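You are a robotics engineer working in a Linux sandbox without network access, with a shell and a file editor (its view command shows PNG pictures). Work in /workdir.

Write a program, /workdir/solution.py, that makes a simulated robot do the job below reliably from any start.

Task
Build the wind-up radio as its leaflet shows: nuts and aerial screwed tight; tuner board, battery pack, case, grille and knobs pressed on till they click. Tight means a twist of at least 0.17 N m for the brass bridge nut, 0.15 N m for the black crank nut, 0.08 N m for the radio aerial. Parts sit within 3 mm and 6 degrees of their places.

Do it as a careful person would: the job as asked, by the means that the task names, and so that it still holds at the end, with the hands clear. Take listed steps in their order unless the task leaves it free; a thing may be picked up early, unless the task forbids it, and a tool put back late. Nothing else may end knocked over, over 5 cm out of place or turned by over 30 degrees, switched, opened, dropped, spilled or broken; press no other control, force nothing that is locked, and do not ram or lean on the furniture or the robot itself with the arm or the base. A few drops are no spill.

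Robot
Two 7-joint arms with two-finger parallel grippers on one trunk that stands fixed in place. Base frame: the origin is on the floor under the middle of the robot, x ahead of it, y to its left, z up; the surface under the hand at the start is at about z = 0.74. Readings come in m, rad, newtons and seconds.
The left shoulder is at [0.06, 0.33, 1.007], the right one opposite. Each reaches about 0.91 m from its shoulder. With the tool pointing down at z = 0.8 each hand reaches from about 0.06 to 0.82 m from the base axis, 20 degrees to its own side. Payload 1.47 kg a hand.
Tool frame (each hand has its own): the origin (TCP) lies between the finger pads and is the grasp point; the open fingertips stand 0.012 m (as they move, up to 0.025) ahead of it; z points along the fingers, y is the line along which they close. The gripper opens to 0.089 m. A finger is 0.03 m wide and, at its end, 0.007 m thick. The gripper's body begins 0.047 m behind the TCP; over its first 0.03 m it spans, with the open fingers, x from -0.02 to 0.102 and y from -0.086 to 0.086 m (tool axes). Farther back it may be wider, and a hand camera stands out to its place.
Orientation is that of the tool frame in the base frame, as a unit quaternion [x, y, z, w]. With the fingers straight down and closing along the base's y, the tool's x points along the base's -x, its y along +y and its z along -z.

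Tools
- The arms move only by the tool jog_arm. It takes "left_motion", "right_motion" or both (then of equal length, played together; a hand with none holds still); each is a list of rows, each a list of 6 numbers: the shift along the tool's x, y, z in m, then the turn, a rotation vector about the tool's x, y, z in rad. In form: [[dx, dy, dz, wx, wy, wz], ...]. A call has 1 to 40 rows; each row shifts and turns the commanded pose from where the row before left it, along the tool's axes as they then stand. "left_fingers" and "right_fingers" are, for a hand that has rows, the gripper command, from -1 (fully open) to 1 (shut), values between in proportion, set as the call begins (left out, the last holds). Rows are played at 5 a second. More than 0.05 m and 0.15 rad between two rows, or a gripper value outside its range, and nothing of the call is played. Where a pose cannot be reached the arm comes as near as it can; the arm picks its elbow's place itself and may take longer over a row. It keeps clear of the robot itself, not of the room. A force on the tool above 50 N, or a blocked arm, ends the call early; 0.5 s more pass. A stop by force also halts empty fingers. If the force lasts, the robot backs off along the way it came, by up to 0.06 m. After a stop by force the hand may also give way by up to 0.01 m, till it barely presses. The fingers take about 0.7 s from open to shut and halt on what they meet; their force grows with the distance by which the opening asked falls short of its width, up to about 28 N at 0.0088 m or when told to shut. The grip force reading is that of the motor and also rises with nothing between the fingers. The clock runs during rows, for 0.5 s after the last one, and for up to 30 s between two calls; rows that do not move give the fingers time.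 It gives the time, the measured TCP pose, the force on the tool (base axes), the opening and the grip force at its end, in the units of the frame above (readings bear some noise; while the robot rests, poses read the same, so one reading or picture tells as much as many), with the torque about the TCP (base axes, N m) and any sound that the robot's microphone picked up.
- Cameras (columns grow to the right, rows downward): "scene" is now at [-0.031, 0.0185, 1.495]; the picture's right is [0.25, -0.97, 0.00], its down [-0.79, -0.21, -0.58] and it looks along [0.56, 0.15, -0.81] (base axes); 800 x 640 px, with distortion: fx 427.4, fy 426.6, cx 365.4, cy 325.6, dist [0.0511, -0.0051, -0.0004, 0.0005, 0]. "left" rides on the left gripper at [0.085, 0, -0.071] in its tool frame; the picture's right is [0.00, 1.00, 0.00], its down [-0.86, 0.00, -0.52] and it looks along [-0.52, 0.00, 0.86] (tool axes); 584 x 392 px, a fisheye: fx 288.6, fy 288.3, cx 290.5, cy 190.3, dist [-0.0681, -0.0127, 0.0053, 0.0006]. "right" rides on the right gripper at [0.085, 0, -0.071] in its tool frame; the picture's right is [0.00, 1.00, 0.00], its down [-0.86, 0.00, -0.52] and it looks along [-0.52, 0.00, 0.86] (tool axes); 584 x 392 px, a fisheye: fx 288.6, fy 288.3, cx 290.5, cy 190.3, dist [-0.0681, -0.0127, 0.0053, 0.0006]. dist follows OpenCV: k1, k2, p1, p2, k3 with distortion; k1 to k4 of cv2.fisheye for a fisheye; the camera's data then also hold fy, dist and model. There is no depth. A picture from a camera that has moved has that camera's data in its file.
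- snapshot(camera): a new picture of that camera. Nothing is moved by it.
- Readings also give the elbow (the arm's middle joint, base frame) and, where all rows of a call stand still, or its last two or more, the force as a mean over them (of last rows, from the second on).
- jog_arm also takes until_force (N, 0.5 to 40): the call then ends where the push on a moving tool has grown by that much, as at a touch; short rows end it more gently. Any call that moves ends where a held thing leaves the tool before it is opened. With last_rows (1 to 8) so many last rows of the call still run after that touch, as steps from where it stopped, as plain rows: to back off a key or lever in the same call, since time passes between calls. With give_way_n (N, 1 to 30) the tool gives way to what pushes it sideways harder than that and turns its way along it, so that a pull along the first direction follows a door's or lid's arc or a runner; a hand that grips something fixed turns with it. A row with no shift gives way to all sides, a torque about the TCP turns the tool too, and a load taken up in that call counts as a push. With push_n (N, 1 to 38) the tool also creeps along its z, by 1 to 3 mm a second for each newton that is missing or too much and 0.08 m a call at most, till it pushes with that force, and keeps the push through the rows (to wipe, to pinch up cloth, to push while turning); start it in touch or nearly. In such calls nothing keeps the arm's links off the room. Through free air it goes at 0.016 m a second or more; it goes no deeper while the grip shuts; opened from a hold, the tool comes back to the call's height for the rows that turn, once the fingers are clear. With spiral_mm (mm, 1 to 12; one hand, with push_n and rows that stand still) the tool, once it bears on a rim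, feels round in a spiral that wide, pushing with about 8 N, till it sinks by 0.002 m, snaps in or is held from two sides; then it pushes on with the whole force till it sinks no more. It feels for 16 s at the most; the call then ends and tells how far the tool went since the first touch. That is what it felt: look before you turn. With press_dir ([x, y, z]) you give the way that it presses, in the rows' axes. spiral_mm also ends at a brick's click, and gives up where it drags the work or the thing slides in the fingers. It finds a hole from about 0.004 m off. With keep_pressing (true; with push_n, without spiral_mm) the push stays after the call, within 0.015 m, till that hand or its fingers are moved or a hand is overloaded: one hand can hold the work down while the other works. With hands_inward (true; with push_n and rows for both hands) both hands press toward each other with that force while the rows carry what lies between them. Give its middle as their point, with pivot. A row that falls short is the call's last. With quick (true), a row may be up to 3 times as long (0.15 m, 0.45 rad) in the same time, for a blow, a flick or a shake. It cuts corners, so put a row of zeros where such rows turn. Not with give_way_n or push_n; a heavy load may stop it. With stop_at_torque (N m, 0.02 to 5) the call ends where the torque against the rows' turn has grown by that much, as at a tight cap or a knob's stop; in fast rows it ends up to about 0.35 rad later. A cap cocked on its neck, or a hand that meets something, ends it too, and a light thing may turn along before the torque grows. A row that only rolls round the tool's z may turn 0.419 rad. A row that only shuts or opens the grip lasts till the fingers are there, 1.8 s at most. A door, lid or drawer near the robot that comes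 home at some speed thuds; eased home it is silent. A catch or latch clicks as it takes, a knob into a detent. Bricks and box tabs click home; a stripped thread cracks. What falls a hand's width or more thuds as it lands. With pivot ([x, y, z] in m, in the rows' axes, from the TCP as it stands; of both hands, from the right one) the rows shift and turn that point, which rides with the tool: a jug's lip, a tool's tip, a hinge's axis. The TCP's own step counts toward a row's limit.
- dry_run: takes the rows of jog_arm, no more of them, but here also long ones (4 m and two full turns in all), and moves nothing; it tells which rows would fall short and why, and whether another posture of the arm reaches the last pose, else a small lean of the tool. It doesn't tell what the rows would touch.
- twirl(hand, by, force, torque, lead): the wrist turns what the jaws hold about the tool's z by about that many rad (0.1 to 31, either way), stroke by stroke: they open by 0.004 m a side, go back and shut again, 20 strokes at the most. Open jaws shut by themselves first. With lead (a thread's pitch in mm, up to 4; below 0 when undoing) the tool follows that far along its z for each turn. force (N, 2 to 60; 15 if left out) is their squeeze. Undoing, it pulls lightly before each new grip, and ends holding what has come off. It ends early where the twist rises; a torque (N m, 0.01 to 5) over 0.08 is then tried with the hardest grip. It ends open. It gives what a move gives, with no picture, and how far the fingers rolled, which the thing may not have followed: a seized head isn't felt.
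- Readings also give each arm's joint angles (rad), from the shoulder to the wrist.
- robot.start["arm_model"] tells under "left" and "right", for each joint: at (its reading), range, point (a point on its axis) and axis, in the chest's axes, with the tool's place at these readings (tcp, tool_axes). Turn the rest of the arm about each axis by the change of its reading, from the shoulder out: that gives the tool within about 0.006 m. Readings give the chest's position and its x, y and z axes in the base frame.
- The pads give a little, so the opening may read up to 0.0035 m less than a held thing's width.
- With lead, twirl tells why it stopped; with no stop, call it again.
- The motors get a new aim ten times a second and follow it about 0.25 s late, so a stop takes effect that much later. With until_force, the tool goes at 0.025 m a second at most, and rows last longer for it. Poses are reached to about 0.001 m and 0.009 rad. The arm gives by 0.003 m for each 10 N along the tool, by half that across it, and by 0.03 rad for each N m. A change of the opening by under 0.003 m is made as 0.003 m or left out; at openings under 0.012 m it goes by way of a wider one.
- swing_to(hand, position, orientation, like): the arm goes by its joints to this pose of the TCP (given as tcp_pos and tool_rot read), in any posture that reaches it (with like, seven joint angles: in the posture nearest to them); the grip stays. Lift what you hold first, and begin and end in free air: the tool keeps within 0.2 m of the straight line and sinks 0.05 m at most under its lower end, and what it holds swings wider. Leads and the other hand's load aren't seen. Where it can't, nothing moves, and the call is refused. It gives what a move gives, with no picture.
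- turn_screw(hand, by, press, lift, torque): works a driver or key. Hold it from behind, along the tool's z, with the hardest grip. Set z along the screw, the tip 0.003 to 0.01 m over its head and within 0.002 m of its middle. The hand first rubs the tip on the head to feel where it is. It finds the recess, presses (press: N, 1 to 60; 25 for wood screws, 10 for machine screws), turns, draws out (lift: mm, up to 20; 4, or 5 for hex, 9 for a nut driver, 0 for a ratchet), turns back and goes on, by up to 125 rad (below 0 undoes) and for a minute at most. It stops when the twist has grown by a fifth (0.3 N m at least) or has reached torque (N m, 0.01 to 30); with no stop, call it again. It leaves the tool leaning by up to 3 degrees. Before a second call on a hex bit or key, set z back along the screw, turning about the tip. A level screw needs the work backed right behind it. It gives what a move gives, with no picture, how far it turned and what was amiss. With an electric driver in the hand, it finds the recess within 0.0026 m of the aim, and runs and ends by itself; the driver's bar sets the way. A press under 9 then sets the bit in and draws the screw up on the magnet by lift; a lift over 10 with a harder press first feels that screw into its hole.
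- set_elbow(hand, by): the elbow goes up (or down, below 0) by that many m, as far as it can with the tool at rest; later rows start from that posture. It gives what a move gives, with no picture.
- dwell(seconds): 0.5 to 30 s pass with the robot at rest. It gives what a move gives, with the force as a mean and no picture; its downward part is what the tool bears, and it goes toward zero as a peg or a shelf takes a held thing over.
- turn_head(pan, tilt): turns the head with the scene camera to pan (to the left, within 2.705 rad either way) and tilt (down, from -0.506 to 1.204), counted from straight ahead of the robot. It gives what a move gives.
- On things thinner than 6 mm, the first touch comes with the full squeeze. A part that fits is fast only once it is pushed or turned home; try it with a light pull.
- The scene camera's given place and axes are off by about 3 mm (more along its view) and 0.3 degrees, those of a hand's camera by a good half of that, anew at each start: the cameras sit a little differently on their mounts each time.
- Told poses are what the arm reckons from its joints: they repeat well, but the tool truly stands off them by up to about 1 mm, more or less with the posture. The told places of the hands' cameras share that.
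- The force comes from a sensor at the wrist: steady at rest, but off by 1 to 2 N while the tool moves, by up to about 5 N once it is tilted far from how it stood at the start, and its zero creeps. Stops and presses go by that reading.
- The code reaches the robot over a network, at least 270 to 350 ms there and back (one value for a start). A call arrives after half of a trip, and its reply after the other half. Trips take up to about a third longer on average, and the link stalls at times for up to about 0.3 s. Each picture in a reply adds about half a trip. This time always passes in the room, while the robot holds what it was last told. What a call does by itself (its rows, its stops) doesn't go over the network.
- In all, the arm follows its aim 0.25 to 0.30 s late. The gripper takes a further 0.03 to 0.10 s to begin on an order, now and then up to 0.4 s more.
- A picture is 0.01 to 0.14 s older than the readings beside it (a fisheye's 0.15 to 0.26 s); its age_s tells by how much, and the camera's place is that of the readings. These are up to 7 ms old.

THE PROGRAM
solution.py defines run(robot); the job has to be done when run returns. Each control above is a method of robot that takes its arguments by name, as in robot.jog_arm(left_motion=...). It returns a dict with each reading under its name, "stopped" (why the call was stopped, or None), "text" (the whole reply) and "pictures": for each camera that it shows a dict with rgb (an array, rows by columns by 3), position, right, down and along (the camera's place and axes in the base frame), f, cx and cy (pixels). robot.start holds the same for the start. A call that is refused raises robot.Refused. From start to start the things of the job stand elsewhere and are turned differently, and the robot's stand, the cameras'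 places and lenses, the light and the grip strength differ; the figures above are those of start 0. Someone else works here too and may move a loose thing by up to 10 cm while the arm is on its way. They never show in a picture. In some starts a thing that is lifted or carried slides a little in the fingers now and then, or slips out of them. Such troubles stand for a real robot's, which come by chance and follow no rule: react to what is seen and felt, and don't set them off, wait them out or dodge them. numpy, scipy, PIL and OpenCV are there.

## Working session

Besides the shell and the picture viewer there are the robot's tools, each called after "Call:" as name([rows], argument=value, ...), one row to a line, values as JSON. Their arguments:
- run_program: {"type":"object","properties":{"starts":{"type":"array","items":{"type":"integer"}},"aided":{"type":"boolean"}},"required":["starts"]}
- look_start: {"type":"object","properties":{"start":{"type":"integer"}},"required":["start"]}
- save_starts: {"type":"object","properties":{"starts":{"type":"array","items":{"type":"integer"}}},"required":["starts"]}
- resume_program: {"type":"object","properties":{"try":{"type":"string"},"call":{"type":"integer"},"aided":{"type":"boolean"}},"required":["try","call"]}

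Start 0 reads:
t: 0.0
left_tcp_pos: [0.4073, 0.2192, 1.0418]
left_tool_rot: [0.001, 1.0, 0.0, 0.0]
left_force: [0.0, 0.0, 0.0]
left_ft_torque: [0.0, 0.0, 0.0]
left_grip_width: 0.0887
left_grasp_force: 0.0
left_joint angles: [1.051, -0.487, -0.597, 2.199, -0.272, 1.365, -2.576]
left_elbow: [0.0358, 0.43, 1.2862]
right_tcp_pos: [0.4411, -0.1407, 1.0428]
right_tool_rot: [0.0, 1.0, 0.0, 0.0]
right_force: [0.0, 0.0, 0.0]
right_ft_torque: [0.0, 0.0, 0.0]
right_grip_width: 0.0887
right_grasp_force: 0.0
right_joint angles: [1.26, -0.248, -0.712, 2.014, -0.166, 1.319, -2.538]
right_elbow: [0.0829, -0.3722, 1.3009]
chest position: [-0.0, 0.0, 1.0069]
chest axes: [[1.0, 0.0, 0.0], [0.0, 1.0, 0.0], [0.0, 0.0, 1.0]]
head pan, tilt: [0.255, 0.951]
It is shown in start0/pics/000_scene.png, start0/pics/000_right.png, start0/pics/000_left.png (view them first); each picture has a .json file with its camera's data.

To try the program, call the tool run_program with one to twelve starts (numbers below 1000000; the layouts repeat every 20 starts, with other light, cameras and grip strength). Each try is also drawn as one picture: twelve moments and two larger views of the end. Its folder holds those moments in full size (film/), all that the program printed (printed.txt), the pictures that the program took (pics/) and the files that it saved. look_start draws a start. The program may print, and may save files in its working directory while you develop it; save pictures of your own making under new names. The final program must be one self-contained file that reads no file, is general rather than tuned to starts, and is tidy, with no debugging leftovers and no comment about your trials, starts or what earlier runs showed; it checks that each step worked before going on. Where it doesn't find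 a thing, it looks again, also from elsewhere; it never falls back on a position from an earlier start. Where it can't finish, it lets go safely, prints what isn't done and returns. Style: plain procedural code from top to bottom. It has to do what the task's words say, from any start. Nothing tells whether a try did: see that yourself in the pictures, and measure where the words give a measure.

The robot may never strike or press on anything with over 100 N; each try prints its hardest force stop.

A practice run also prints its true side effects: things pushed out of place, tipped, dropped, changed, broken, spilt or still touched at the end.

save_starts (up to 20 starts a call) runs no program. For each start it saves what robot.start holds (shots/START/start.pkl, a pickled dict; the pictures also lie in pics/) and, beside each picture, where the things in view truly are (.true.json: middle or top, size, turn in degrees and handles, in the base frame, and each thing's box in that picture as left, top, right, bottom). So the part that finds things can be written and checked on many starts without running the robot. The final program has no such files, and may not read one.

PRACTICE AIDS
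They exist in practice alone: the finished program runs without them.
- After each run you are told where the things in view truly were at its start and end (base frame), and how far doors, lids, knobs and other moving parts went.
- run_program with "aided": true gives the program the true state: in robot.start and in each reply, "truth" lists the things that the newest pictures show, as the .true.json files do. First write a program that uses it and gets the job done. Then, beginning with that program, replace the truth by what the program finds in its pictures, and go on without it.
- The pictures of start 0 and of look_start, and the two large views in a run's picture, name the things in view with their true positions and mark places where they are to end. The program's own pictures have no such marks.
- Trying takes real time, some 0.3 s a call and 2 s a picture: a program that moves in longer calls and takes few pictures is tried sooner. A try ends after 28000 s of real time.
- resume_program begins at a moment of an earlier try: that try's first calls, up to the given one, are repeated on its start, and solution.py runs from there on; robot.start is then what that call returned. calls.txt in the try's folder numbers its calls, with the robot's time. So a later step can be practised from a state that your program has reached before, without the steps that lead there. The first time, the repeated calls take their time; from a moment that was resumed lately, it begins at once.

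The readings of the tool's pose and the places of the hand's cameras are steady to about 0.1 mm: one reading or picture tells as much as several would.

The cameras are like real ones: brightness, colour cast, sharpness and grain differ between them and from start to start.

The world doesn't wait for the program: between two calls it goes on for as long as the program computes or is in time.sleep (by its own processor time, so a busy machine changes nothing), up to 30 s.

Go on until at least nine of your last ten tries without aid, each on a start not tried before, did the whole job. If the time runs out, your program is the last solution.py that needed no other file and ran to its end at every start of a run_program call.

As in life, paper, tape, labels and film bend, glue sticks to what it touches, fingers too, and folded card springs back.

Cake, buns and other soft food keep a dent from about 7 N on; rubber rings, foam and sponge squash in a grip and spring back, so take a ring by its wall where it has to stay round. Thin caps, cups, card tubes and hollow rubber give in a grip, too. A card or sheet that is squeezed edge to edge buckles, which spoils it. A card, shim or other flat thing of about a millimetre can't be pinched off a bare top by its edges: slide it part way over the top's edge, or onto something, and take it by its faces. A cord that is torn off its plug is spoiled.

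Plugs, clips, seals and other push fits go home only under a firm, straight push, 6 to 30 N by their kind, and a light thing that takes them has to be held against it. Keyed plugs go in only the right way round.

```bash
cd /workdir; ls -laR . | head -50; cat start0/pics/*.json; nproc; free -g; python3 -V
```

```text
.:
total 16
drwxr-xr-x  4 agent agent 4096 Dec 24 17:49 .
drwxr-xr-x 22 root  root  4096 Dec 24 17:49 ..
drwxr-xr-x  2 agent agent 4096 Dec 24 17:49 pics
drwxr-xr-x  3 agent agent 4096 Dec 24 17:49 start0

./pics:
total 8
drwxr-xr-x 2 agent agent 4096 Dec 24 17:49 .
drwxr-xr-x 4 agent agent 4096 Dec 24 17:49 ..

./start0:
total 12
drwxr-xr-x 3 agent agent 4096 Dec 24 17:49 .
drwxr-xr-x 4 agent agent 4096 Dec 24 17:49 ..
drwxr-xr-x 2 agent agent 4096 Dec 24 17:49 pics

./start0/pics:
total 1340
drwxr-xr-x 2 agent agent   4096 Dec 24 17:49 .
drwxr-xr-x 3 agent agent   4096 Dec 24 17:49 ..
-rw-r--r-- 1 agent agent    272 Jan  1  1970 000_left.json
-rw-r--r-- 1 agent agent 297471 Jan  1  1970 000_left.png
-rw-r--r-- 1 agent agent    272 Jan  1  1970 000_right.json
-rw-r--r-- 1 agent agent 301505 Jan  1  1970 000_right.png
-rw-r--r-- 1 agent agent    274 Jan  1  1970 000_scene.json
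-rw-r--r-- 1 agent agent 747454 Jan  1  1970 000_scene.png
{"position": [0.3228, 0.2192, 1.1127], "right": [0.0007, 1.0, 0.0018], "down": [0.8561, -0.0015, 0.5168], "along": [0.5168, 0.0012, -0.8561], "f": 288.6, "cx": 290.5, "cy": 190.3, "fy": 288.3, "dist": [-0.0681, -0.0127, 0.0053, 0.0006], "model": "fisheye", "age_s": 0.213}{"position": [0.3563, -0.1403, 1.1145], "right": [0.0001, 1.0, 0.0012], "down": [0.8564, -0.0008, 0.5162], "along": [0.5162, 0.001, -0.8564], "f": 288.6, "cx": 290.5, "cy": 190.3, "fy": 288.3, "dist": [-0.0681, -0.0127, 0.0053, 0.0006], "model": "fisheye", "age_s": 0.198}{"position": [-0.031, 0.0185, 1.495], "right": [0.2521, -0.9677, 0.0], "down": [-0.788, -0.2053, -0.5804], "along": [0.5616, 0.1463, -0.8143], "f": 427.4, "cx": 365.4, "cy": 325.6, "fy": 426.6, "dist": [0.0511, -0.0051, -0.0004, 0.0005, 0], "model": "radial", "age_s": 0.03}2
               total        used        free      shared  buff/cache   available
Mem:               3           0           3           0           0           3
Swap:              0           0           0
Python 3.13.15
```

View /workdir/start0/pics/000_scene.png

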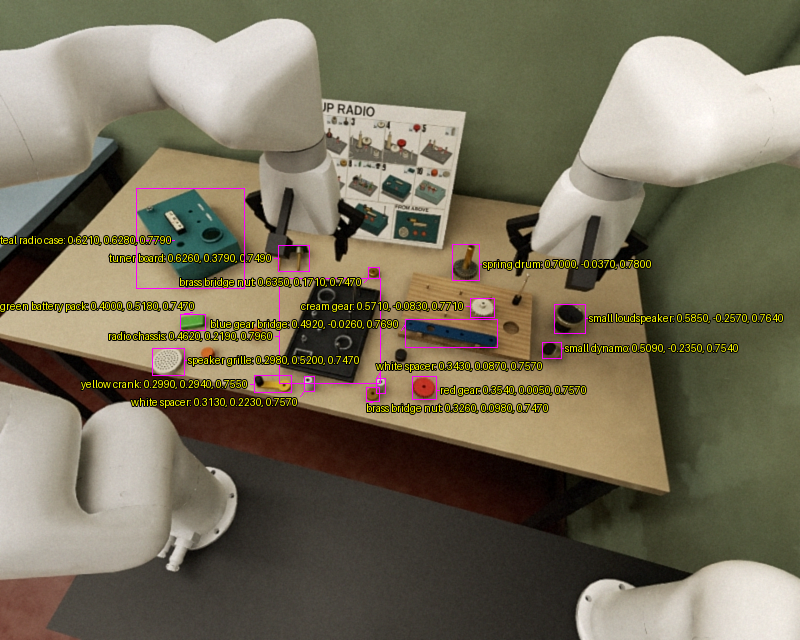

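View /workdir/start0/pics/000_right.png

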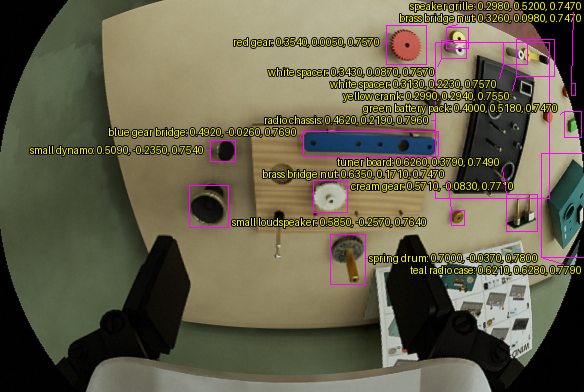

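View /workdir/start0/pics/000_left.png

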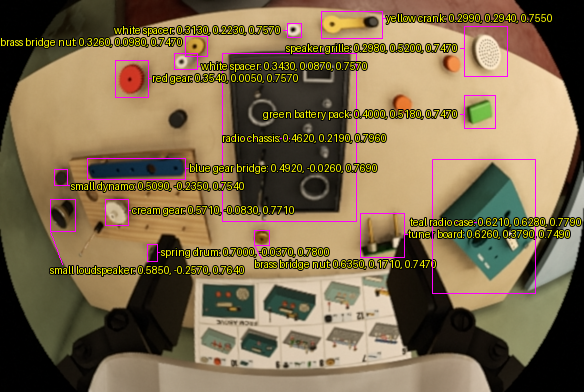

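Call:
save_starts(starts=[0,1,2,3,4,5,6,7,8,9,10,11,12,13,14,15,16,17,18,19])

```text
shots/0: start.pkl, pics/000_scene.true.json, pics/000_right.true.json, pics/000_left.true.json
shots/1: start.pkl, pics/000_scene.true.json, pics/000_right.true.json, pics/000_left.true.json
shots/2: start.pkl, pics/000_scene.true.json, pics/000_right.true.json, pics/000_left.true.json
shots/3: start.pkl, pics/000_scene.true.json, pics/000_right.true.json, pics/000_left.true.json
shots/4: start.pkl, pics/000_scene.true.json, pics/000_right.true.json, pics/000_left.true.json
shots/5: start.pkl, pics/000_scene.true.json, pics/000_right.true.json, pics/000_left.true.json
shots/6: start.pkl, pics/000_scene.true.json, pics/000_right.true.json, pics/000_left.true.json
shots/7: start.pkl, pics/000_scene.true.json, pics/000_right.true.json, pics/000_left.true.json
shots/8: start.pkl, pics/000_scene.true.json, pics/000_right.true.json, pics/000_left.true.json
shots/9: start.pkl, pics/000_scene.true.json, pics/000_right.true.json, pics/000_left.true.json
shots/10: start.pkl, pics/000_scene.true.json, pics/000_right.true.json, pics/000_left.true.json
shots/11: start.pkl, pics/000_scene.true.json, pics/000_right.true.json, pics/000_left.true.json
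shots/12: start.pkl, pics/000_scene.true.json, pics/000_right.true.json, pics/000_left.true.json
shots/13: start.pkl, pics/000_scene.true.json, pics/000_right.true.json, pics/000_left.true.json
shots/14: start.pkl, pics/000_scene.true.json, pics/000_right.true.json, pics/000_left.true.json
shots/15: start.pkl, pics/000_scene.true.json, pics/000_right.true.json, pics/000_left.true.json
shots/16: start.pkl, pics/000_scene.true.json, pics/000_right.true.json, pics/000_left.true.json
shots/17: start.pkl, pics/000_scene.true.json, pics/000_right.true.json, pics/000_left.true.json
shots/18: start.pkl, pics/000_scene.true.json, pics/000_right.true.json, pics/000_left.true.json
shots/19: start.pkl, pics/000_scene.true.json, pics/000_right.true.json, pics/000_left.true.json
```

```bash
cd /workdir; ls -R shots/0; cat shots/0/pics/000_scene.true.json; echo; python3 -c "
import pickle
d=pickle.load(open('shots/0/start.pkl','rb'))
for k,v in d.items():
    if k=='pictures':
        for c,p in v.items(): print(c,{a:(b if a!='rgb' else b.shape) for a,b in p.items()})
    else: print(k,':',v)
"
```

```text
shots/0:
pics
start.pkl

shots/0/pics:
000_left.json
000_left.png
000_left.true.json
000_right.json
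000_right.png
000_right.true.json
000_scene.json
000_scene.png
000_scene.true.json
{"time_s": 0.0, "things": [{"name": "radio chassis", "centre": [0.462, 0.219, 0.796], "size": [0.242, 0.154, 0.112], "yaw": -180.0, "tilt": 0, "foot_top_z": [0.74, 0.852], "box": [279, 278, 380, 383]}, {"name": "spring drum", "centre": [0.7, -0.037, 0.78], "size": [0.052, 0.052, 0.08], "yaw": 18.0, "tilt": 0, "foot_top_z": [0.74, 0.82], "box": [452, 244, 479, 280]}, {"name": "cream gear", "centre": [0.571, -0.083, 0.771], "size": [0.043, 0.043, 0.034], "yaw": -51.0, "tilt": 0, "foot_top_z": [0.754, 0.788], "box": [470, 298, 494, 317]}, {"name": "red gear", "centre": [0.354, 0.005, 0.757], "size": [0.038, 0.038, 0.033], "yaw": -114.0, "tilt": 0, "foot_top_z": [0.74, 0.773], "box": [412, 376, 436, 399]}, {"name": "small dynamo", "centre": [0.509, -0.235, 0.754], "size": [0.028, 0.028, 0.032], "yaw": -30.0, "tilt": 128, "foot_top_z": [0.729, 0.779], "box": [542, 342, 561, 358]}, {"name": "white spacer", "centre": [0.343, 0.087, 0.757], "size": [0.015, 0.015, 0.035], "yaw": -56.0, "tilt": 0, "foot_top_z": [0.74, 0.775], "box": [376, 378, 385, 393]}, {"name": "white spacer", "centre": [0.313, 0.223, 0.757], "size": [0.015, 0.015, 0.035], "yaw": 104.0, "tilt": 0, "foot_top_z": [0.74, 0.775], "box": [304, 376, 314, 391]}, {"name": "blue gear bridge", "centre": [0.492, -0.026, 0.769], "size": [0.19, 0.026, 0.006], "yaw": -90.0, "tilt": 0, "foot_top_z": [0.766, 0.772], "box": [405, 319, 497, 347]}, {"name": "small loudspeaker", "centre": [0.585, -0.257, 0.764], "size": [0.055, 0.055, 0.048], "yaw": 93.0, "tilt": 0, "foot_top_z": [0.74, 0.788], "box": [554, 304, 585, 333]}, {"name": "yellow crank", "centre": [0.299, 0.294, 0.755], "size": [0.067, 0.022, 0.03], "yaw": 99.0, "tilt": 0, "foot_top_z": [0.74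, 0.77], "box": [254, 375, 291, 392]}, {"name": "brass bridge nut", "centre": [0.326, 0.098, 0.747], "size": [0.023, 0.023, 0.014], "yaw": -147.0, "tilt": 0, "foot_top_z": [0.74, 0.754], "box": [366, 387, 379, 401]}, {"name": "brass bridge nut", "centre": [0.635, 0.171, 0.747], "size": [0.023, 0.023, 0.014], "yaw": -55.0, "tilt": 0, "foot_top_z": [0.74, 0.754], "box": [368, 267, 379, 278]}, {"name": "tuner board", "centre": [0.626, 0.379, 0.749], "size": [0.084, 0.038, 0.062], "yaw": -77.0, "tilt": 109, "foot_top_z": [0.721, 0.777], "box": [278, 245, 309, 271]}, {"name": "green battery pack", "centre": [0.4, 0.518, 0.747], "size": [0.015, 0.029, 0.05], "yaw": -66.0, "tilt": 90, "foot_top_z": [0.74, 0.755], "box": [180, 314, 205, 330]}, {"name": "teal radio case", "centre": [0.621, 0.628, 0.779], "size": [0.238, 0.15, 0.078], "yaw": 51.0, "tilt": 0, "foot_top_z": [0.74, 0.818], "box": [136, 188, 244, 288]}, {"name": "speaker grille", "centre": [0.298, 0.52, 0.747], "size": [0.058, 0.058, 0.013], "yaw": -63.0, "tilt": 0, "foot_top_z": [0.74, 0.753], "box": [152, 348, 184, 375]}]}
stopped : None
text : t: 0.0
left_tcp_pos: [0.4073, 0.2192, 1.0418]
left_tool_rot: [0.001, 1.0, 0.0, 0.0]
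left_force: [0.0, 0.0, 0.0]
left_ft_torque: [0.0, 0.0, 0.0]
left_grip_width: 0.0887
left_grasp_force: 0.0
left_joint angles: [1.051, -0.487, -0.597, 2.199, -0.272, 1.365, -2.576]
left_elbow: [0.0358, 0.43, 1.2862]
right_tcp_pos: [0.4411, -0.1407, 1.0428]
right_tool_rot: [0.0, 1.0, 0.0, 0.0]
right_force: [0.0, 0.0, 0.0]
right_ft_torque: [0.0, 0.0, 0.0]
right_grip_width: 0.0887
right_grasp_force: 0.0
right_joint angles: [1.26, -0.248, -0.712, 2.014, -0.166, 1.319, -2.538]
right_elbow: [0.0829, -0.3722, 1.3009]
chest position: [-0.0, 0.0, 1.0069]
chest axes: [[1.0, 0.0, 0.0], [0.0, 1.0, 0.0], [0.0, 0.0, 1.0]]
head pan, tilt: [0.255, 0.951]
t : 0.0
left_tcp_pos : [0.4073, 0.2192, 1.0418]
left_tool_rot : [0.001, 1.0, 0.0, 0.0]
left_force : [0.0, 0.0, 0.0]
left_ft_torque : [0.0, 0.0, 0.0]
left_grip_width : 0.0887
left_grasp_force : 0.0
left_joint angles : [1.051, -0.487, -0.597, 2.199, -0.272, 1.365, -2.576]
left_elbow : [0.0358, 0.43, 1.2862]
right_tcp_pos : [0.4411, -0.1407, 1.0428]
right_tool_rot : [0.0, 1.0, 0.0, 0.0]
right_force : [0.0, 0.0, 0.0]
right_ft_torque : [0.0, 0.0, 0.0]
right_grip_width : 0.0887
right_grasp_force : 0.0
right_joint angles : [1.26, -0.248, -0.712, 2.014, -0.166, 1.319, -2.538]
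right_elbow : [0.0829, -0.3722, 1.3009]
chest position : [-0.0, 0.0, 1.0069]
chest axes : [[1.0, 0.0, 0.0], [0.0, 1.0, 0.0], [0.0, 0.0, 1.0]]
head pan, tilt : [0.255, 0.951]
scene {'position': array([-0.031 ,  0.0185,  1.495 ]), 'right': array([ 0.2521, -0.9677,  0.    ]), 'down': array([-0.788 , -0.2053, -0.5804]), 'along': array([ 0.5616,  0.1463, -0.8143]), 'f': 427.4, 'cx': 365.4, 'cy': 325.6, 'fy': 426.6, 'dist': array([ 0.0511, -0.0051, -0.0004,  0.0005,  0.    ]), 'model': 'radial', 'age_s': 0.03, 'rgb': (640, 800, 3)}
right {'position': array([ 0.3563, -0.1403,  1.1145]), 'right': array([1.0e-04, 1.0e+00, 1.2e-03]), 'down': array([ 8.564e-01, -8.000e-04,  5.162e-01]), 'along': array([ 0.5162,  0.001 , -0.8564]), 'f': 288.6, 'cx': 290.5, 'cy': 190.3, 'fy': 288.3, 'dist': array([-0.0681, -0.0127,  0.0053,  0.0006]), 'model': 'fisheye', 'age_s': 0.198, 'rgb': (392, 584, 3)}
left {'position': array([0.3228, 0.2192, 1.1127]), 'right': array([7.0e-04, 1.0e+00, 1.8e-03]), 'down': array([ 0.8561, -0.0015,  0.5168]), 'along': array([ 0.5168,  0.0012, -0.8561]), 'f': 288.6, 'cx': 290.5, 'cy': 190.3, 'fy': 288.3, 'dist': array([-0.0681, -0.0127,  0.0053,  0.0006]), 'model': 'fisheye', 'age_s': 0.213, 'rgb': (392, 584, 3)}
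arm_model : {'left': {'at': [1.05069, -0.48747, -0.59708, 2.19877, -0.27297, 1.36397, -2.57558], 'range': [[-3.05433, 3.05433], [-2.02458, 2.05949], [-3.05433, 3.05433], [-0.05236, 3.15905], [-3.05433, 3.05433], [-1.65806, 3.10669], [-3.05433, 3.05433]], 'point': [[0.06, 0.33, 0.0], [0.06, 0.33, 0.0], [-0.0082, 0.4491, 0.2589], [0.0365, 0.4305, 0.2792], [0.3433, 0.2597, 0.2819], [0.3433, 0.2597, 0.2819], [0.4074, 0.219, 0.1848]], 'axis': [[0.0, 0.0, -1.0], [0.8677, 0.497, 0.0], [0.2328, -0.4064, -0.8835], [0.4708, 0.842, -0.2633], [-0.8254, 0.5258, 0.2056], [0.5374, 0.8434, 0.0006], [-0.0001, -0.0007, 1.0]], 'slides': [False, False, False, False, False, False, False], 'tcp': [0.4074, 0.2191, 0.035], 'tool_axes': [[-1.0, 0.0013, -0.0001], [0.0013, 1.0, 0.0007], [0.0001, 0.0007, -1.0]]}, 'right': {'at': [1.25926, -0.24696, -0.71297, 2.01411, -0.16546, 1.31964, -2.53806], 'range': [[-3.05433, 3.05433], [-2.02458, 2.05949], [-3.05433, 3.05433], [-0.05236, 3.15905], [-3.05433, 3.05433], [-1.65806, 3.10669], [-3.05433, 3.05433]], 'point': [[0.06, -0.33, 0.0], [0.06, -0.33, 0.0], [0.038, -0.3982, 0.2841], [0.0825, -0.3721, 0.2938], [0.3786, -0.1836, 0.2826], [0.3786, -0.1836, 0.2826], [0.4412, -0.1405, 0.1856]], 'axis': [[0.0, 0.0, 1.0], [-0.9519, 0.3065, 0.0], [-0.0749, -0.2328, 0.9696], [-0.5257, 0.8355, 0.1599], [0.7976, 0.5495, -0.2489], [-0.5673, 0.8235, 0.0003], [-0.0004, 0.0001, -1.0]], 'slides': [False, False, False, False, False, False, False], 'tcp': [0.4411, -0.1405, 0.0358], 'tool_axes': [[-1.0, 0.0002, 0.0004], [0.0002, 1.0, 0.0001], [-0.0004, 0.0001, -1.0]]}}
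```

```bash
cd /workdir; mkdir -p w; python3 -c "
from PIL import Image
im=Image.open('shots/0/pics/000_scene.png').crop((120,80,620,420)).resize((1500,1020),Image.LANCZOS); im.save('w/a.png')
ims=[Image.open(f'shots/{i}/pics/000_scene.png').crop((0,60,800,520)) for i in range(1,7)]
W=Image.new('RGB',(1600,1380))
for i,m in enumerate(ims): W.paste(m,((i%2)*800,(i//2)*460))
W.save('w/b.png')
"
```

```text
(no output)
```

View /workdir/w/a.png

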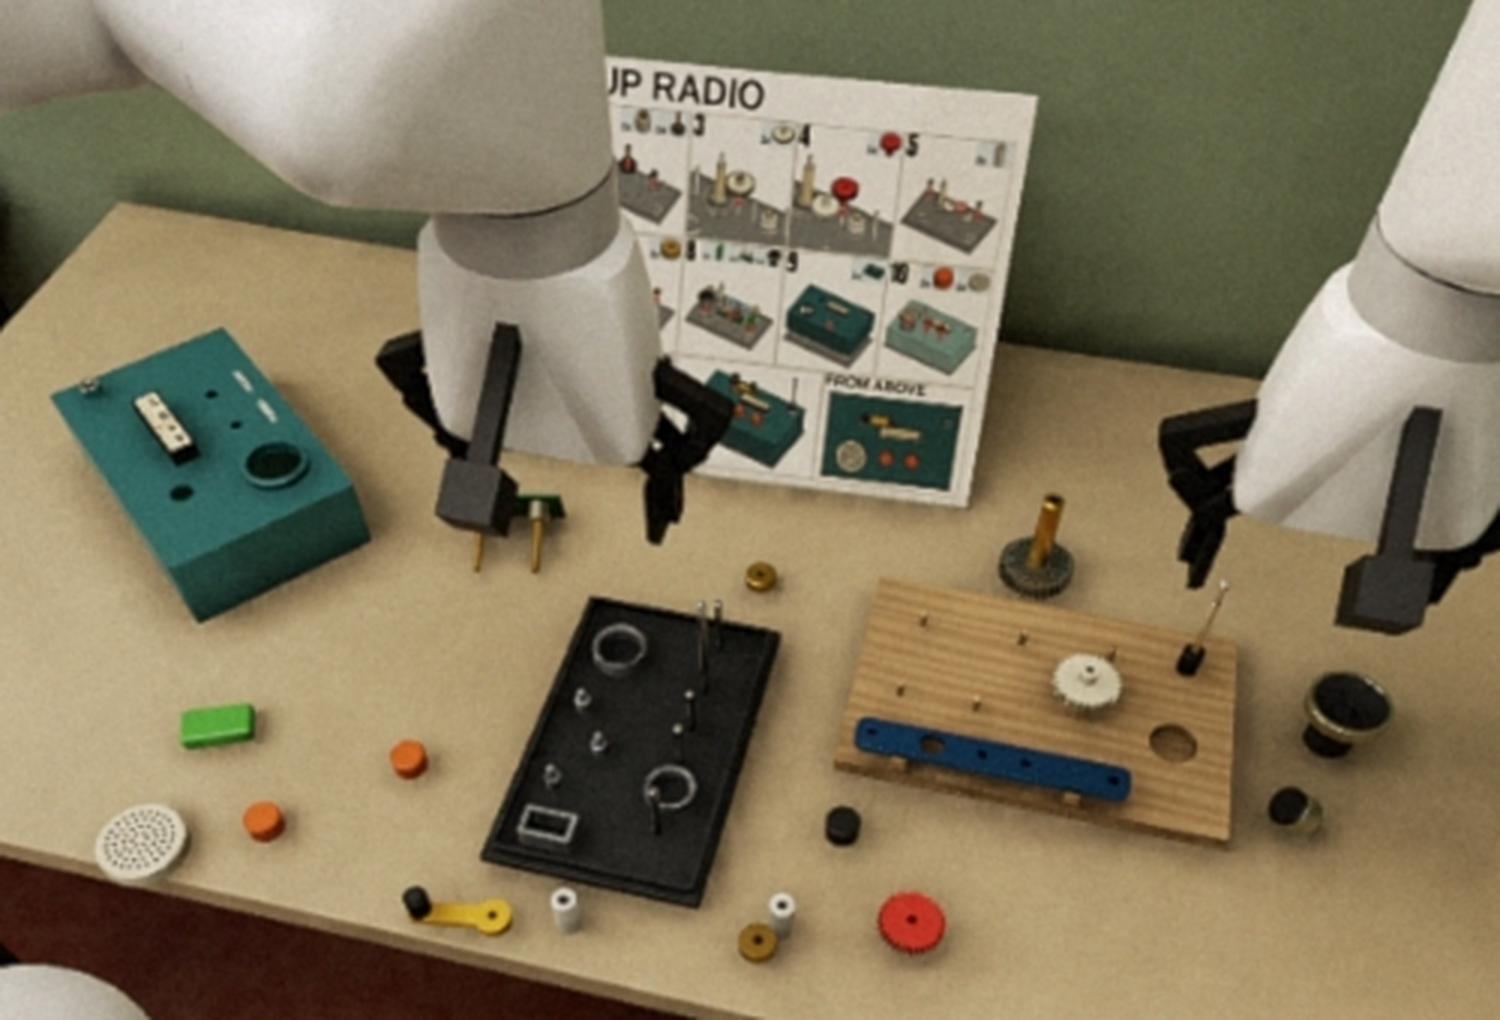

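View /workdir/w/b.png

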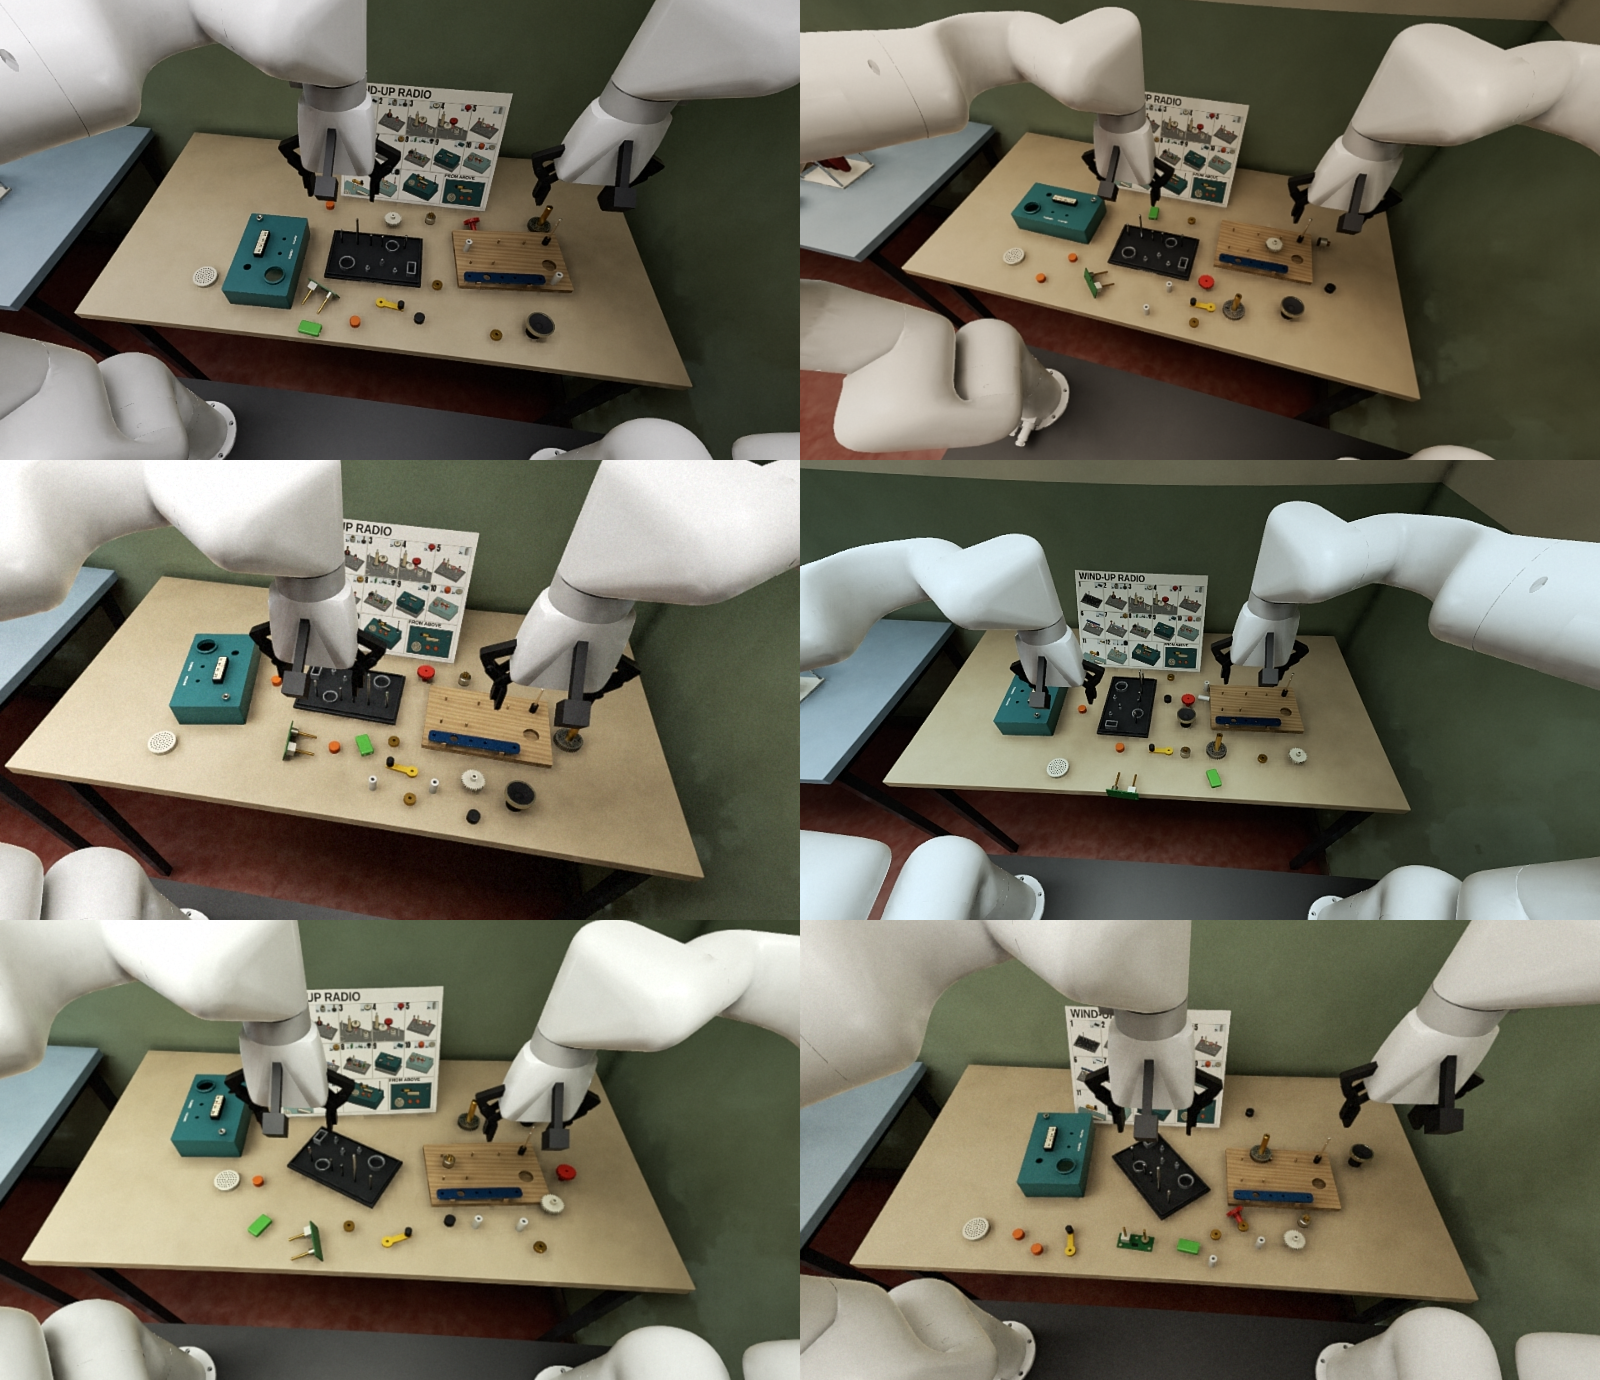

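```bash
cd /workdir; python3 -c "
import json,collections
T=collections.defaultdict(list)
for s in range(20):
    seen={}
    for c in ['scene','left','right']:
        for t in json.load(open(f'shots/{s}/pics/000_{c}.true.json'))['things']:
            seen[(t['name'],tuple(t['centre']))]=t
    for t in seen.values(): T[t['name']].append((s,t))
for n,l in T.items():
    print(n,l[0][1]['size'],set(k for s,t in l for k in t))
    print('  '+' | '.join('%d: %.2f %.2f %.3f y%d t%d'%(s,*t['centre'],t['yaw'],t['tilt']) for s,t in l))
"
```

```text
radio chassis [0.242, 0.154, 0.112] {'size', 'name', 'tilt', 'yaw', 'box', 'centre', 'foot_top_z'}
  0: 0.46 0.22 0.796 y-180 t0 | 1: 0.52 0.05 0.796 y-90 t0 | 2: 0.52 0.20 0.796 y-90 t0 | 3: 0.65 0.16 0.796 y88 t0 | 4: 0.63 0.17 0.796 y178 t0 | 5: 0.55 0.08 0.796 y62 t0 | 6: 0.51 0.06 0.796 y38 t0 | 7: 0.49 0.27 0.796 y-95 t0 | 8: 0.57 0.20 0.796 y-90 t0 | 9: 0.45 0.12 0.796 y-90 t0 | 10: 0.57 0.20 0.796 y-90 t0 | 11: 0.49 0.07 0.796 y151 t0 | 12: 0.62 0.20 0.796 y55 t0 | 13: 0.58 0.12 0.796 y-58 t0 | 14: 0.52 0.13 0.796 y-89 t0 | 15: 0.52 0.14 0.796 y-91 t0 | 16: 0.58 0.27 0.796 y104 t0 | 17: 0.60 0.14 0.796 y-45 t0 | 18: 0.52 0.05 0.796 y-90 t0 | 19: 0.57 0.15 0.796 y-90 t0
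spring drum [0.052, 0.052, 0.08] {'size', 'name', 'tilt', 'yaw', 'box', 'centre', 'foot_top_z'}
  0: 0.70 -0.04 0.780 y18 t0 | 1: 0.68 -0.38 0.780 y-126 t0 | 2: 0.39 -0.05 0.780 y-103 t0 | 3: 0.59 -0.33 0.780 y-39 t0 | 4: 0.47 -0.10 0.780 y129 t0 | 5: 0.71 -0.23 0.780 y-155 t0 | 6: 0.58 -0.21 0.794 y76 t0 | 7: 0.39 0.08 0.780 y-170 t0 | 8: 0.67 -0.29 0.780 y-153 t0 | 9: 0.59 -0.03 0.780 y-115 t0 | 10: 0.60 -0.30 0.780 y-155 t0 | 11: 0.31 -0.27 0.780 y-104 t0 | 12: 0.51 -0.31 0.787 y126 t23 | 13: 0.36 -0.25 0.780 y-43 t0 | 14: 0.70 -0.13 0.780 y38 t0 | 15: 0.66 -0.32 0.780 y-126 t0 | 16: 0.34 0.03 0.780 y5 t0 | 17: 0.68 -0.09 0.794 y31 t0 | 18: 0.68 -0.25 0.787 y34 t30 | 19: 0.69 0.17 0.780 y-154 t0
cream gear [0.043, 0.043, 0.034] {'size', 'name', 'tilt', 'yaw', 'box', 'centre', 'foot_top_z'}
  0: 0.57 -0.08 0.771 y-51 t0 | 1: 0.65 0.01 0.757 y-48 t0 | 2: 0.61 -0.13 0.771 y2 t0 | 3: 0.45 -0.13 0.757 y-83 t0 | 4: 0.46 -0.32 0.757 y108 t0 | 5: 0.45 -0.39 0.757 y-112 t0 | 6: 0.33 -0.26 0.757 y-4 t0 | 7: 0.56 -0.24 0.757 y76 t0 | 8: 0.72 -0.10 0.756 y13 t46 | 9: 0.62 0.07 0.757 y-2 t0 | 10: 0.70 0.04 0.757 y21 t0 | 11: 0.39 -0.23 0.757 y-88 t0 | 12: 0.36 -0.17 0.757 y114 t0 | 13: 0.51 -0.39 0.757 y-105 t0 | 14: 0.49 -0.31 0.757 y161 t0 | 15: 0.37 -0.14 0.756 y53 t46 | 16: 0.54 -0.13 0.771 y14 t0 | 17: 0.75 -0.17 0.757 y-178 t0 | 18: 0.64 -0.03 0.757 y124 t0 | 19: 0.68 -0.32 0.757 y179 t0
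red gear [0.038, 0.038, 0.033] {'size', 'name', 'tilt', 'yaw', 'box', 'centre', 'foot_top_z'}
  0: 0.35 0.01 0.757 y-114 t0 | 1: 0.66 -0.20 0.753 y-84 t64 | 2: 0.44 0.03 0.757 y160 t0 | 3: 0.73 -0.01 0.757 y161 t0 | 4: 0.65 -0.02 0.757 y109 t0 | 5: 0.54 -0.43 0.757 y-99 t0 | 6: 0.39 -0.14 0.755 y-86 t72 | 7: 0.62 0.15 0.757 y-18 t0 | 8: 0.49 0.02 0.757 y-154 t0 | 9: 0.31 -0.17 0.757 y157 t0 | 10: 0.48 -0.09 0.757 y-23 t0 | 11: 0.30 -0.09 0.757 y-65 t0 | 12: 0.77 -0.25 0.757 y-170 t0 | 13: 0.59 -0.09 0.770 y-173 t0 | 14: 0.42 -0.20 0.757 y-116 t0 | 15: 0.37 -0.06 0.757 y92 t0 | 16: 0.51 0.11 0.756 y94 t180 | 17: 0.68 -0.33 0.757 y129 t0 | 18: 0.40 -0.04 0.757 y-147 t0 | 19: 0.46 -0.11 0.757 y124 t0
small dynamo [0.028, 0.028, 0.032] {'size', 'name', 'tilt', 'yaw', 'box', 'centre', 'foot_top_z'}
  0: 0.51 -0.23 0.754 y-30 t128 | 1: 0.67 -0.09 0.756 y-49 t0 | 2: 0.68 -0.28 0.754 y178 t90 | 3: 0.73 -0.10 0.756 y167 t0 | 4: 0.46 -0.02 0.756 y5 t0 | 5: 0.56 -0.17 0.770 y146 t0 | 6: 0.39 -0.30 0.756 y-139 t0 | 7: 0.51 -0.17 0.770 y-47 t0 | 8: 0.45 -0.06 0.756 y-157 t0 | 9: 0.66 -0.29 0.756 y173 t0 | 10: 0.72 -0.05 0.756 y109 t0 | 11: 0.64 -0.20 0.754 y-90 t90 | 12: 0.39 -0.10 0.756 y12 t0 | 13: 0.46 -0.33 0.756 y28 t0 | 14: 0.36 -0.14 0.756 y-154 t0 | 15: 0.64 0.07 0.756 y103 t0 | 16: 0.68 0.08 0.756 y-73 t0 | 17: 0.65 -0.17 0.770 y-7 t0 | 18: 0.33 -0.17 0.756 y-100 t0 | 19: 0.64 -0.18 0.770 y150 t0
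white spacer [0.015, 0.015, 0.035] {'size', 'name', 'tilt', 'yaw', 'box', 'centre', 'foot_top_z'}
  0: 0.34 0.09 0.757 y-56 t0 | 0: 0.31 0.22 0.757 y104 t0 | 1: 0.57 -0.18 0.771 y-22 t0 | 1: 0.49 -0.39 0.771 y156 t0 | 2: 0.32 0.16 0.757 y49 t0 | 2: 0.40 0.12 0.757 y-122 t0 | 3: 0.40 0.07 0.757 y10 t0 | 3: 0.42 -0.05 0.757 y35 t0 | 4: 0.67 -0.07 0.747 y168 t90 | 4: 0.72 -0.08 0.757 y-80 t0 | 5: 0.40 -0.31 0.757 y30 t0 | 5: 0.40 -0.22 0.757 y-160 t0 | 6: 0.32 -0.19 0.757 y-54 t0 | 6: 0.27 -0.08 0.757 y-144 t0 | 7: 0.60 0.25 0.757 y-87 t0 | 7: 0.51 -0.10 0.771 y-175 t0 | 8: 0.61 -0.10 0.771 y9 t0 | 8: 0.66 -0.07 0.771 y70 t0 | 9: 0.55 0.17 0.757 y-27 t0 | 9: 0.29 0.07 0.757 y-57 t0 | 10: 0.70 0.14 0.757 y171 t0 | 10: 0.46 -0.01 0.747 y29 t90 | 11: 0.65 -0.25 0.757 y-30 t0 | 11: 0.51 -0.41 0.757 y-51 t0 | 12: 0.45 -0.07 0.757 y144 t0 | 12: 0.72 -0.20 0.757 y-73 t0 | 13: 0.34 -0.15 0.757 y-40 t0 | 13: 0.58 -0.23 0.771 y-83 t0 | 14: 0.66 0.04 0.757 y-118 t0 | 14: 0.37 -0.09 0.757 y143 t0 | 15: 0.45 -0.05 0.757 y-123 t0 | 15: 0.69 0.07 0.757 y-177 t0 | 16: 0.39 -0.13 0.757 y123 t0 | 16: 0.55 -0.25 0.757 y37 t0 | 17: 0.39 -0.12 0.757 y-131 t0 | 17: 0.38 0.01 0.757 y127 t0 | 18: 0.70 -0.35 0.757 y11 t0 | 18: 0.60 -0.38 0.757 y125 t0 | 19: 0.71 0.09 0.757 y18 t0 | 19: 0.46 0.15 0.757 y-10 t0
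blue gear bridge [0.19, 0.026, 0.006] {'size', 'name', 'tilt', 'yaw', 'box', 'centre', 'foot_top_z'}
  0: 0.49 -0.03 0.769 y-90 t0 | 1: 0.48 -0.27 0.769 y-86 t0 | 2: 0.53 -0.08 0.769 y-88 t0 | 3: 0.53 -0.12 0.769 y-91 t0 | 4: 0.57 -0.20 0.769 y-90 t0 | 5: 0.47 -0.23 0.769 y-86 t0 | 6: 0.44 -0.23 0.769 y-90 t0 | 7: 0.46 -0.06 0.769 y-95 t0 | 8: 0.54 -0.08 0.769 y-90 t0 | 9: 0.44 -0.18 0.769 y-90 t0 | 10: 0.54 -0.08 0.769 y-90 t0 | 11: 0.46 -0.20 0.769 y-91 t0 | 12: 0.54 -0.13 0.769 y-90 t0 | 13: 0.49 -0.18 0.769 y-90 t0 | 14: 0.49 -0.12 0.769 y-89 t0 | 15: 0.49 -0.13 0.769 y-90 t0 | 16: 0.49 -0.03 0.769 y-90 t0 | 17: 0.54 -0.13 0.769 y-90 t0 | 18: 0.50 -0.20 0.769 y-92 t0 | 19: 0.54 -0.13 0.769 y-90 t0
small loudspeaker [0.055, 0.055, 0.048] {'size', 'name', 'tilt', 'yaw', 'box', 'centre', 'foot_top_z'}
  0: 0.58 -0.26 0.764 y93 t0 | 1: 0.36 -0.33 0.764 y5 t0 | 2: 0.41 -0.19 0.764 y21 t0 | 3: 0.41 -0.21 0.764 y149 t0 | 4: 0.57 -0.02 0.764 y-69 t0 | 5: 0.72 -0.39 0.764 y-146 t0 | 6: 0.58 -0.46 0.764 y110 t0 | 7: 0.35 -0.17 0.764 y26 t0 | 8: 0.43 -0.25 0.764 y138 t0 | 9: 0.69 -0.20 0.764 y-38 t0 | 10: 0.79 -0.15 0.764 y123 t0 | 11: 0.63 -0.43 0.764 y-59 t0 | 12: 0.66 -0.34 0.764 y86 t0 | 13: 0.55 -0.30 0.768 y-90 t0 | 14: 0.36 -0.29 0.764 y110 t0 | 15: 0.53 -0.33 0.764 y22 t0 | 16: 0.81 -0.09 0.764 y34 t0 | 17: 0.42 -0.23 0.764 y169 t0 | 18: 0.42 -0.28 0.764 y6 t0 | 19: 0.37 -0.15 0.764 y-39 t0
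yellow crank [0.067, 0.022, 0.03] {'size', 'name', 'tilt', 'yaw', 'box', 'centre', 'foot_top_z'}
  0: 0.30 0.29 0.755 y99 t0 | 1: 0.39 -0.00 0.755 y-100 t0 | 2: 0.38 0.03 0.755 y93 t0 | 3: 0.46 0.02 0.755 y81 t0 | 4: 0.46 0.05 0.755 y90 t0 | 5: 0.36 -0.04 0.755 y-67 t0 | 6: 0.30 0.25 0.755 y11 t0 | 7: 0.34 -0.03 0.755 y-143 t0 | 8: 0.41 0.41 0.755 y4 t0 | 9: 0.29 -0.29 0.755 y-46 t0 | 10: 0.41 0.08 0.755 y123 t0 | 11: 0.28 -0.17 0.755 y98 t0 | 12: 0.45 0.13 0.755 y-123 t0 | 13: 0.38 -0.10 0.755 y151 t0 | 14: 0.55 0.31 0.755 y-11 t0 | 15: 0.38 -0.23 0.755 y-137 t0 | 16: 0.35 0.12 0.755 y-139 t0 | 17: 0.42 -0.06 0.755 y154 t0 | 18: 0.38 0.20 0.755 y-143 t0 | 19: 0.42 -0.04 0.755 y155 t0
brass bridge nut [0.023, 0.023, 0.014] {'size', 'name', 'tilt', 'yaw', 'box', 'centre', 'foot_top_z'}
  0: 0.33 0.10 0.747 y-147 t0 | 0: 0.64 0.17 0.747 y-55 t0 | 1: 0.34 -0.24 0.747 y74 t0 | 1: 0.45 -0.11 0.747 y24 t0 | 2: 0.32 0.04 0.747 y-15 t0 | 2: 0.67 0.12 0.747 y-127 t0 | 3: 0.39 -0.01 0.747 y9 t0 | 3: 0.52 0.04 0.747 y-55 t0 | 4: 0.76 0.04 0.747 y-14 t0 | 4: 0.45 -0.23 0.747 y-162 t0 | 5: 0.38 0.06 0.747 y-124 t0 | 5: 0.35 -0.34 0.747 y-74 t0 | 6: 0.36 -0.15 0.747 y-93 t0 | 6: 0.34 -0.09 0.747 y-22 t0 | 7: 0.25 0.10 0.747 y-30 t0 | 7: 0.36 0.34 0.747 y56 t0 | 8: 0.43 0.16 0.747 y-75 t0 | 8: 0.36 0.02 0.747 y11 t0 | 9: 0.37 -0.28 0.747 y-11 t0 | 9: 0.33 -0.06 0.747 y96 t0 | 10: 0.49 -0.04 0.747 y-101 t0 | 10: 0.43 -0.24 0.747 y-177 t0 | 11: 0.30 -0.34 0.747 y12 t0 | 11: 0.37 -0.24 0.747 y-109 t0 | 12: 0.72 0.03 0.747 y125 t0 | 12: 0.49 -0.22 0.747 y-9 t0 | 13: 0.39 0.04 0.747 y167 t0 | 13: 0.64 -0.41 0.747 y-169 t0 | 14: 0.33 0.00 0.747 y177 t0 | 14: 0.34 -0.17 0.747 y64 t0 | 15: 0.74 -0.07 0.747 y114 t0 | 15: 0.65 0.02 0.747 y35 t0 | 16: 0.43 0.32 0.747 y111 t0 | 16: 0.44 -0.08 0.747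 y60 t0 | 17: 0.41 0.08 0.747 y-178 t0 | 17: 0.43 -0.01 0.747 y-9 t0 | 18: 0.30 -0.18 0.747 y-58 t0 | 18: 0.41 -0.19 0.747 y68 t0 | 19: 0.78 -0.11 0.747 y-42 t0 | 19: 0.45 0.02 0.747 y-71 t0
tuner board [0.084, 0.038, 0.062] {'size', 'name', 'tilt', 'yaw', 'box', 'centre', 'foot_top_z'}
  0: 0.63 0.38 0.749 y-77 t109 | 1: 0.38 0.17 0.749 y-116 t109 | 2: 0.38 0.32 0.749 y44 t109 | 3: 0.48 0.24 0.749 y6 t109 | 4: 0.35 0.14 0.745 y85 t90 | 5: 0.33 0.15 0.749 y-165 t109 | 6: 0.31 0.10 0.771 y-95 t0 | 7: 0.27 0.23 0.749 y-142 t109 | 8: 0.70 0.09 0.749 y-45 t109 | 9: 0.35 0.31 0.749 y82 t109 | 10: 0.41 0.23 0.749 y-143 t109 | 11: 0.25 0.02 0.749 y-3 t109 | 12: 0.43 0.27 0.749 y110 t109 | 13: 0.29 0.12 0.745 y-79 t116 | 14: 0.37 0.24 0.749 y43 t109 | 15: 0.35 0.16 0.749 y2 t109 | 16: 0.41 0.22 0.749 y119 t109 | 17: 0.51 0.36 0.749 y67 t109 | 18: 0.53 0.28 0.749 y72 t109 | 19: 0.40 0.27 0.749 y104 t109
green battery pack [0.015, 0.029, 0.05] {'size', 'name', 'tilt', 'yaw', 'box', 'centre', 'foot_top_z'}
  0: 0.40 0.52 0.747 y-66 t90 | 1: 0.30 0.17 0.747 y83 t90 | 2: 0.67 0.25 0.747 y7 t90 | 3: 0.50 0.10 0.747 y28 t90 | 4: 0.38 -0.09 0.747 y-162 t90 | 5: 0.38 0.26 0.747 y147 t90 | 6: 0.31 -0.02 0.747 y80 t90 | 7: 0.58 0.09 0.747 y174 t90 | 8: 0.54 0.38 0.747 y29 t90 | 9: 0.32 0.13 0.747 y-92 t90 | 10: 0.41 -0.17 0.747 y82 t90 | 11: 0.30 0.29 0.747 y-19 t90 | 12: 0.41 0.02 0.747 y24 t90 | 13: 0.40 0.23 0.747 y67 t90 | 14: 0.35 0.06 0.747 y142 t90 | 15: 0.39 0.00 0.747 y-154 t90 | 16: 0.42 0.10 0.747 y-112 t90 | 17: 0.41 0.25 0.747 y-147 t90 | 18: 0.35 0.08 0.747 y-42 t90 | 19: 0.53 0.42 0.747 y62 t90
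teal radio case [0.238, 0.15, 0.078] {'size', 'name', 'tilt', 'yaw', 'box', 'centre', 'foot_top_z'}
  0: 0.62 0.63 0.779 y51 t0 | 1: 0.47 0.31 0.779 y1 t0 | 2: 0.57 0.52 0.779 y-91 t0 | 3: 0.62 0.47 0.779 y-170 t0 | 4: 0.62 0.45 0.779 y-179 t0 | 5: 0.69 0.42 0.779 y-178 t0 | 6: 0.54 0.32 0.779 y3 t0 | 7: 0.62 0.59 0.779 y-76 t0 | 8: 0.77 0.54 0.779 y138 t0 | 9: 0.53 0.39 0.779 y-92 t0 | 10: 0.60 0.53 0.779 y-91 t0 | 11: 0.54 0.47 0.779 y-111 t0 | 12: 0.72 0.56 0.779 y50 t0 | 13: 0.59 0.41 0.779 y178 t0 | 14: 0.54 0.50 0.779 y65 t0 | 15: 0.58 0.47 0.779 y-99 t0 | 16: 0.58 0.56 0.779 y-86 t0 | 17: 0.71 0.49 0.779 y84 t0 | 18: 0.72 0.34 0.779 y-171 t0 | 19: 0.69 0.48 0.779 y-79 t0
speaker grille [0.058, 0.058, 0.013] {'size', 'name', 'tilt', 'yaw', 'box', 'centre', 'foot_top_z'}
  0: 0.30 0.52 0.747 y-63 t0 | 1: 0.41 0.46 0.747 y133 t0 | 2: 0.39 0.59 0.747 y-169 t0 | 3: 0.43 0.53 0.747 y127 t0 | 4: 0.39 0.33 0.747 y104 t0 | 5: 0.49 0.36 0.747 y-29 t0 | 6: 0.32 0.48 0.747 y71 t0 | 7: 0.32 0.58 0.747 y-7 t0 | 8: 0.47 0.59 0.747 y-62 t0 | 9: 0.30 0.44 0.747 y104 t0 | 10: 0.46 0.57 0.747 y18 t0 | 11: 0.38 0.52 0.747 y-1 t0 | 12: 0.41 0.47 0.747 y-139 t0 | 13: 0.39 0.56 0.747 y-157 t0 | 14: 0.37 0.40 0.747 y-79 t0 | 15: 0.38 0.42 0.747 y137 t0 | 16: 0.41 0.44 0.747 y124 t0 | 17: 0.47 0.47 0.747 y-28 t0 | 18: 0.51 0.51 0.747 y-81 t0 | 19: 0.41 0.48 0.747 y-103 t0
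```

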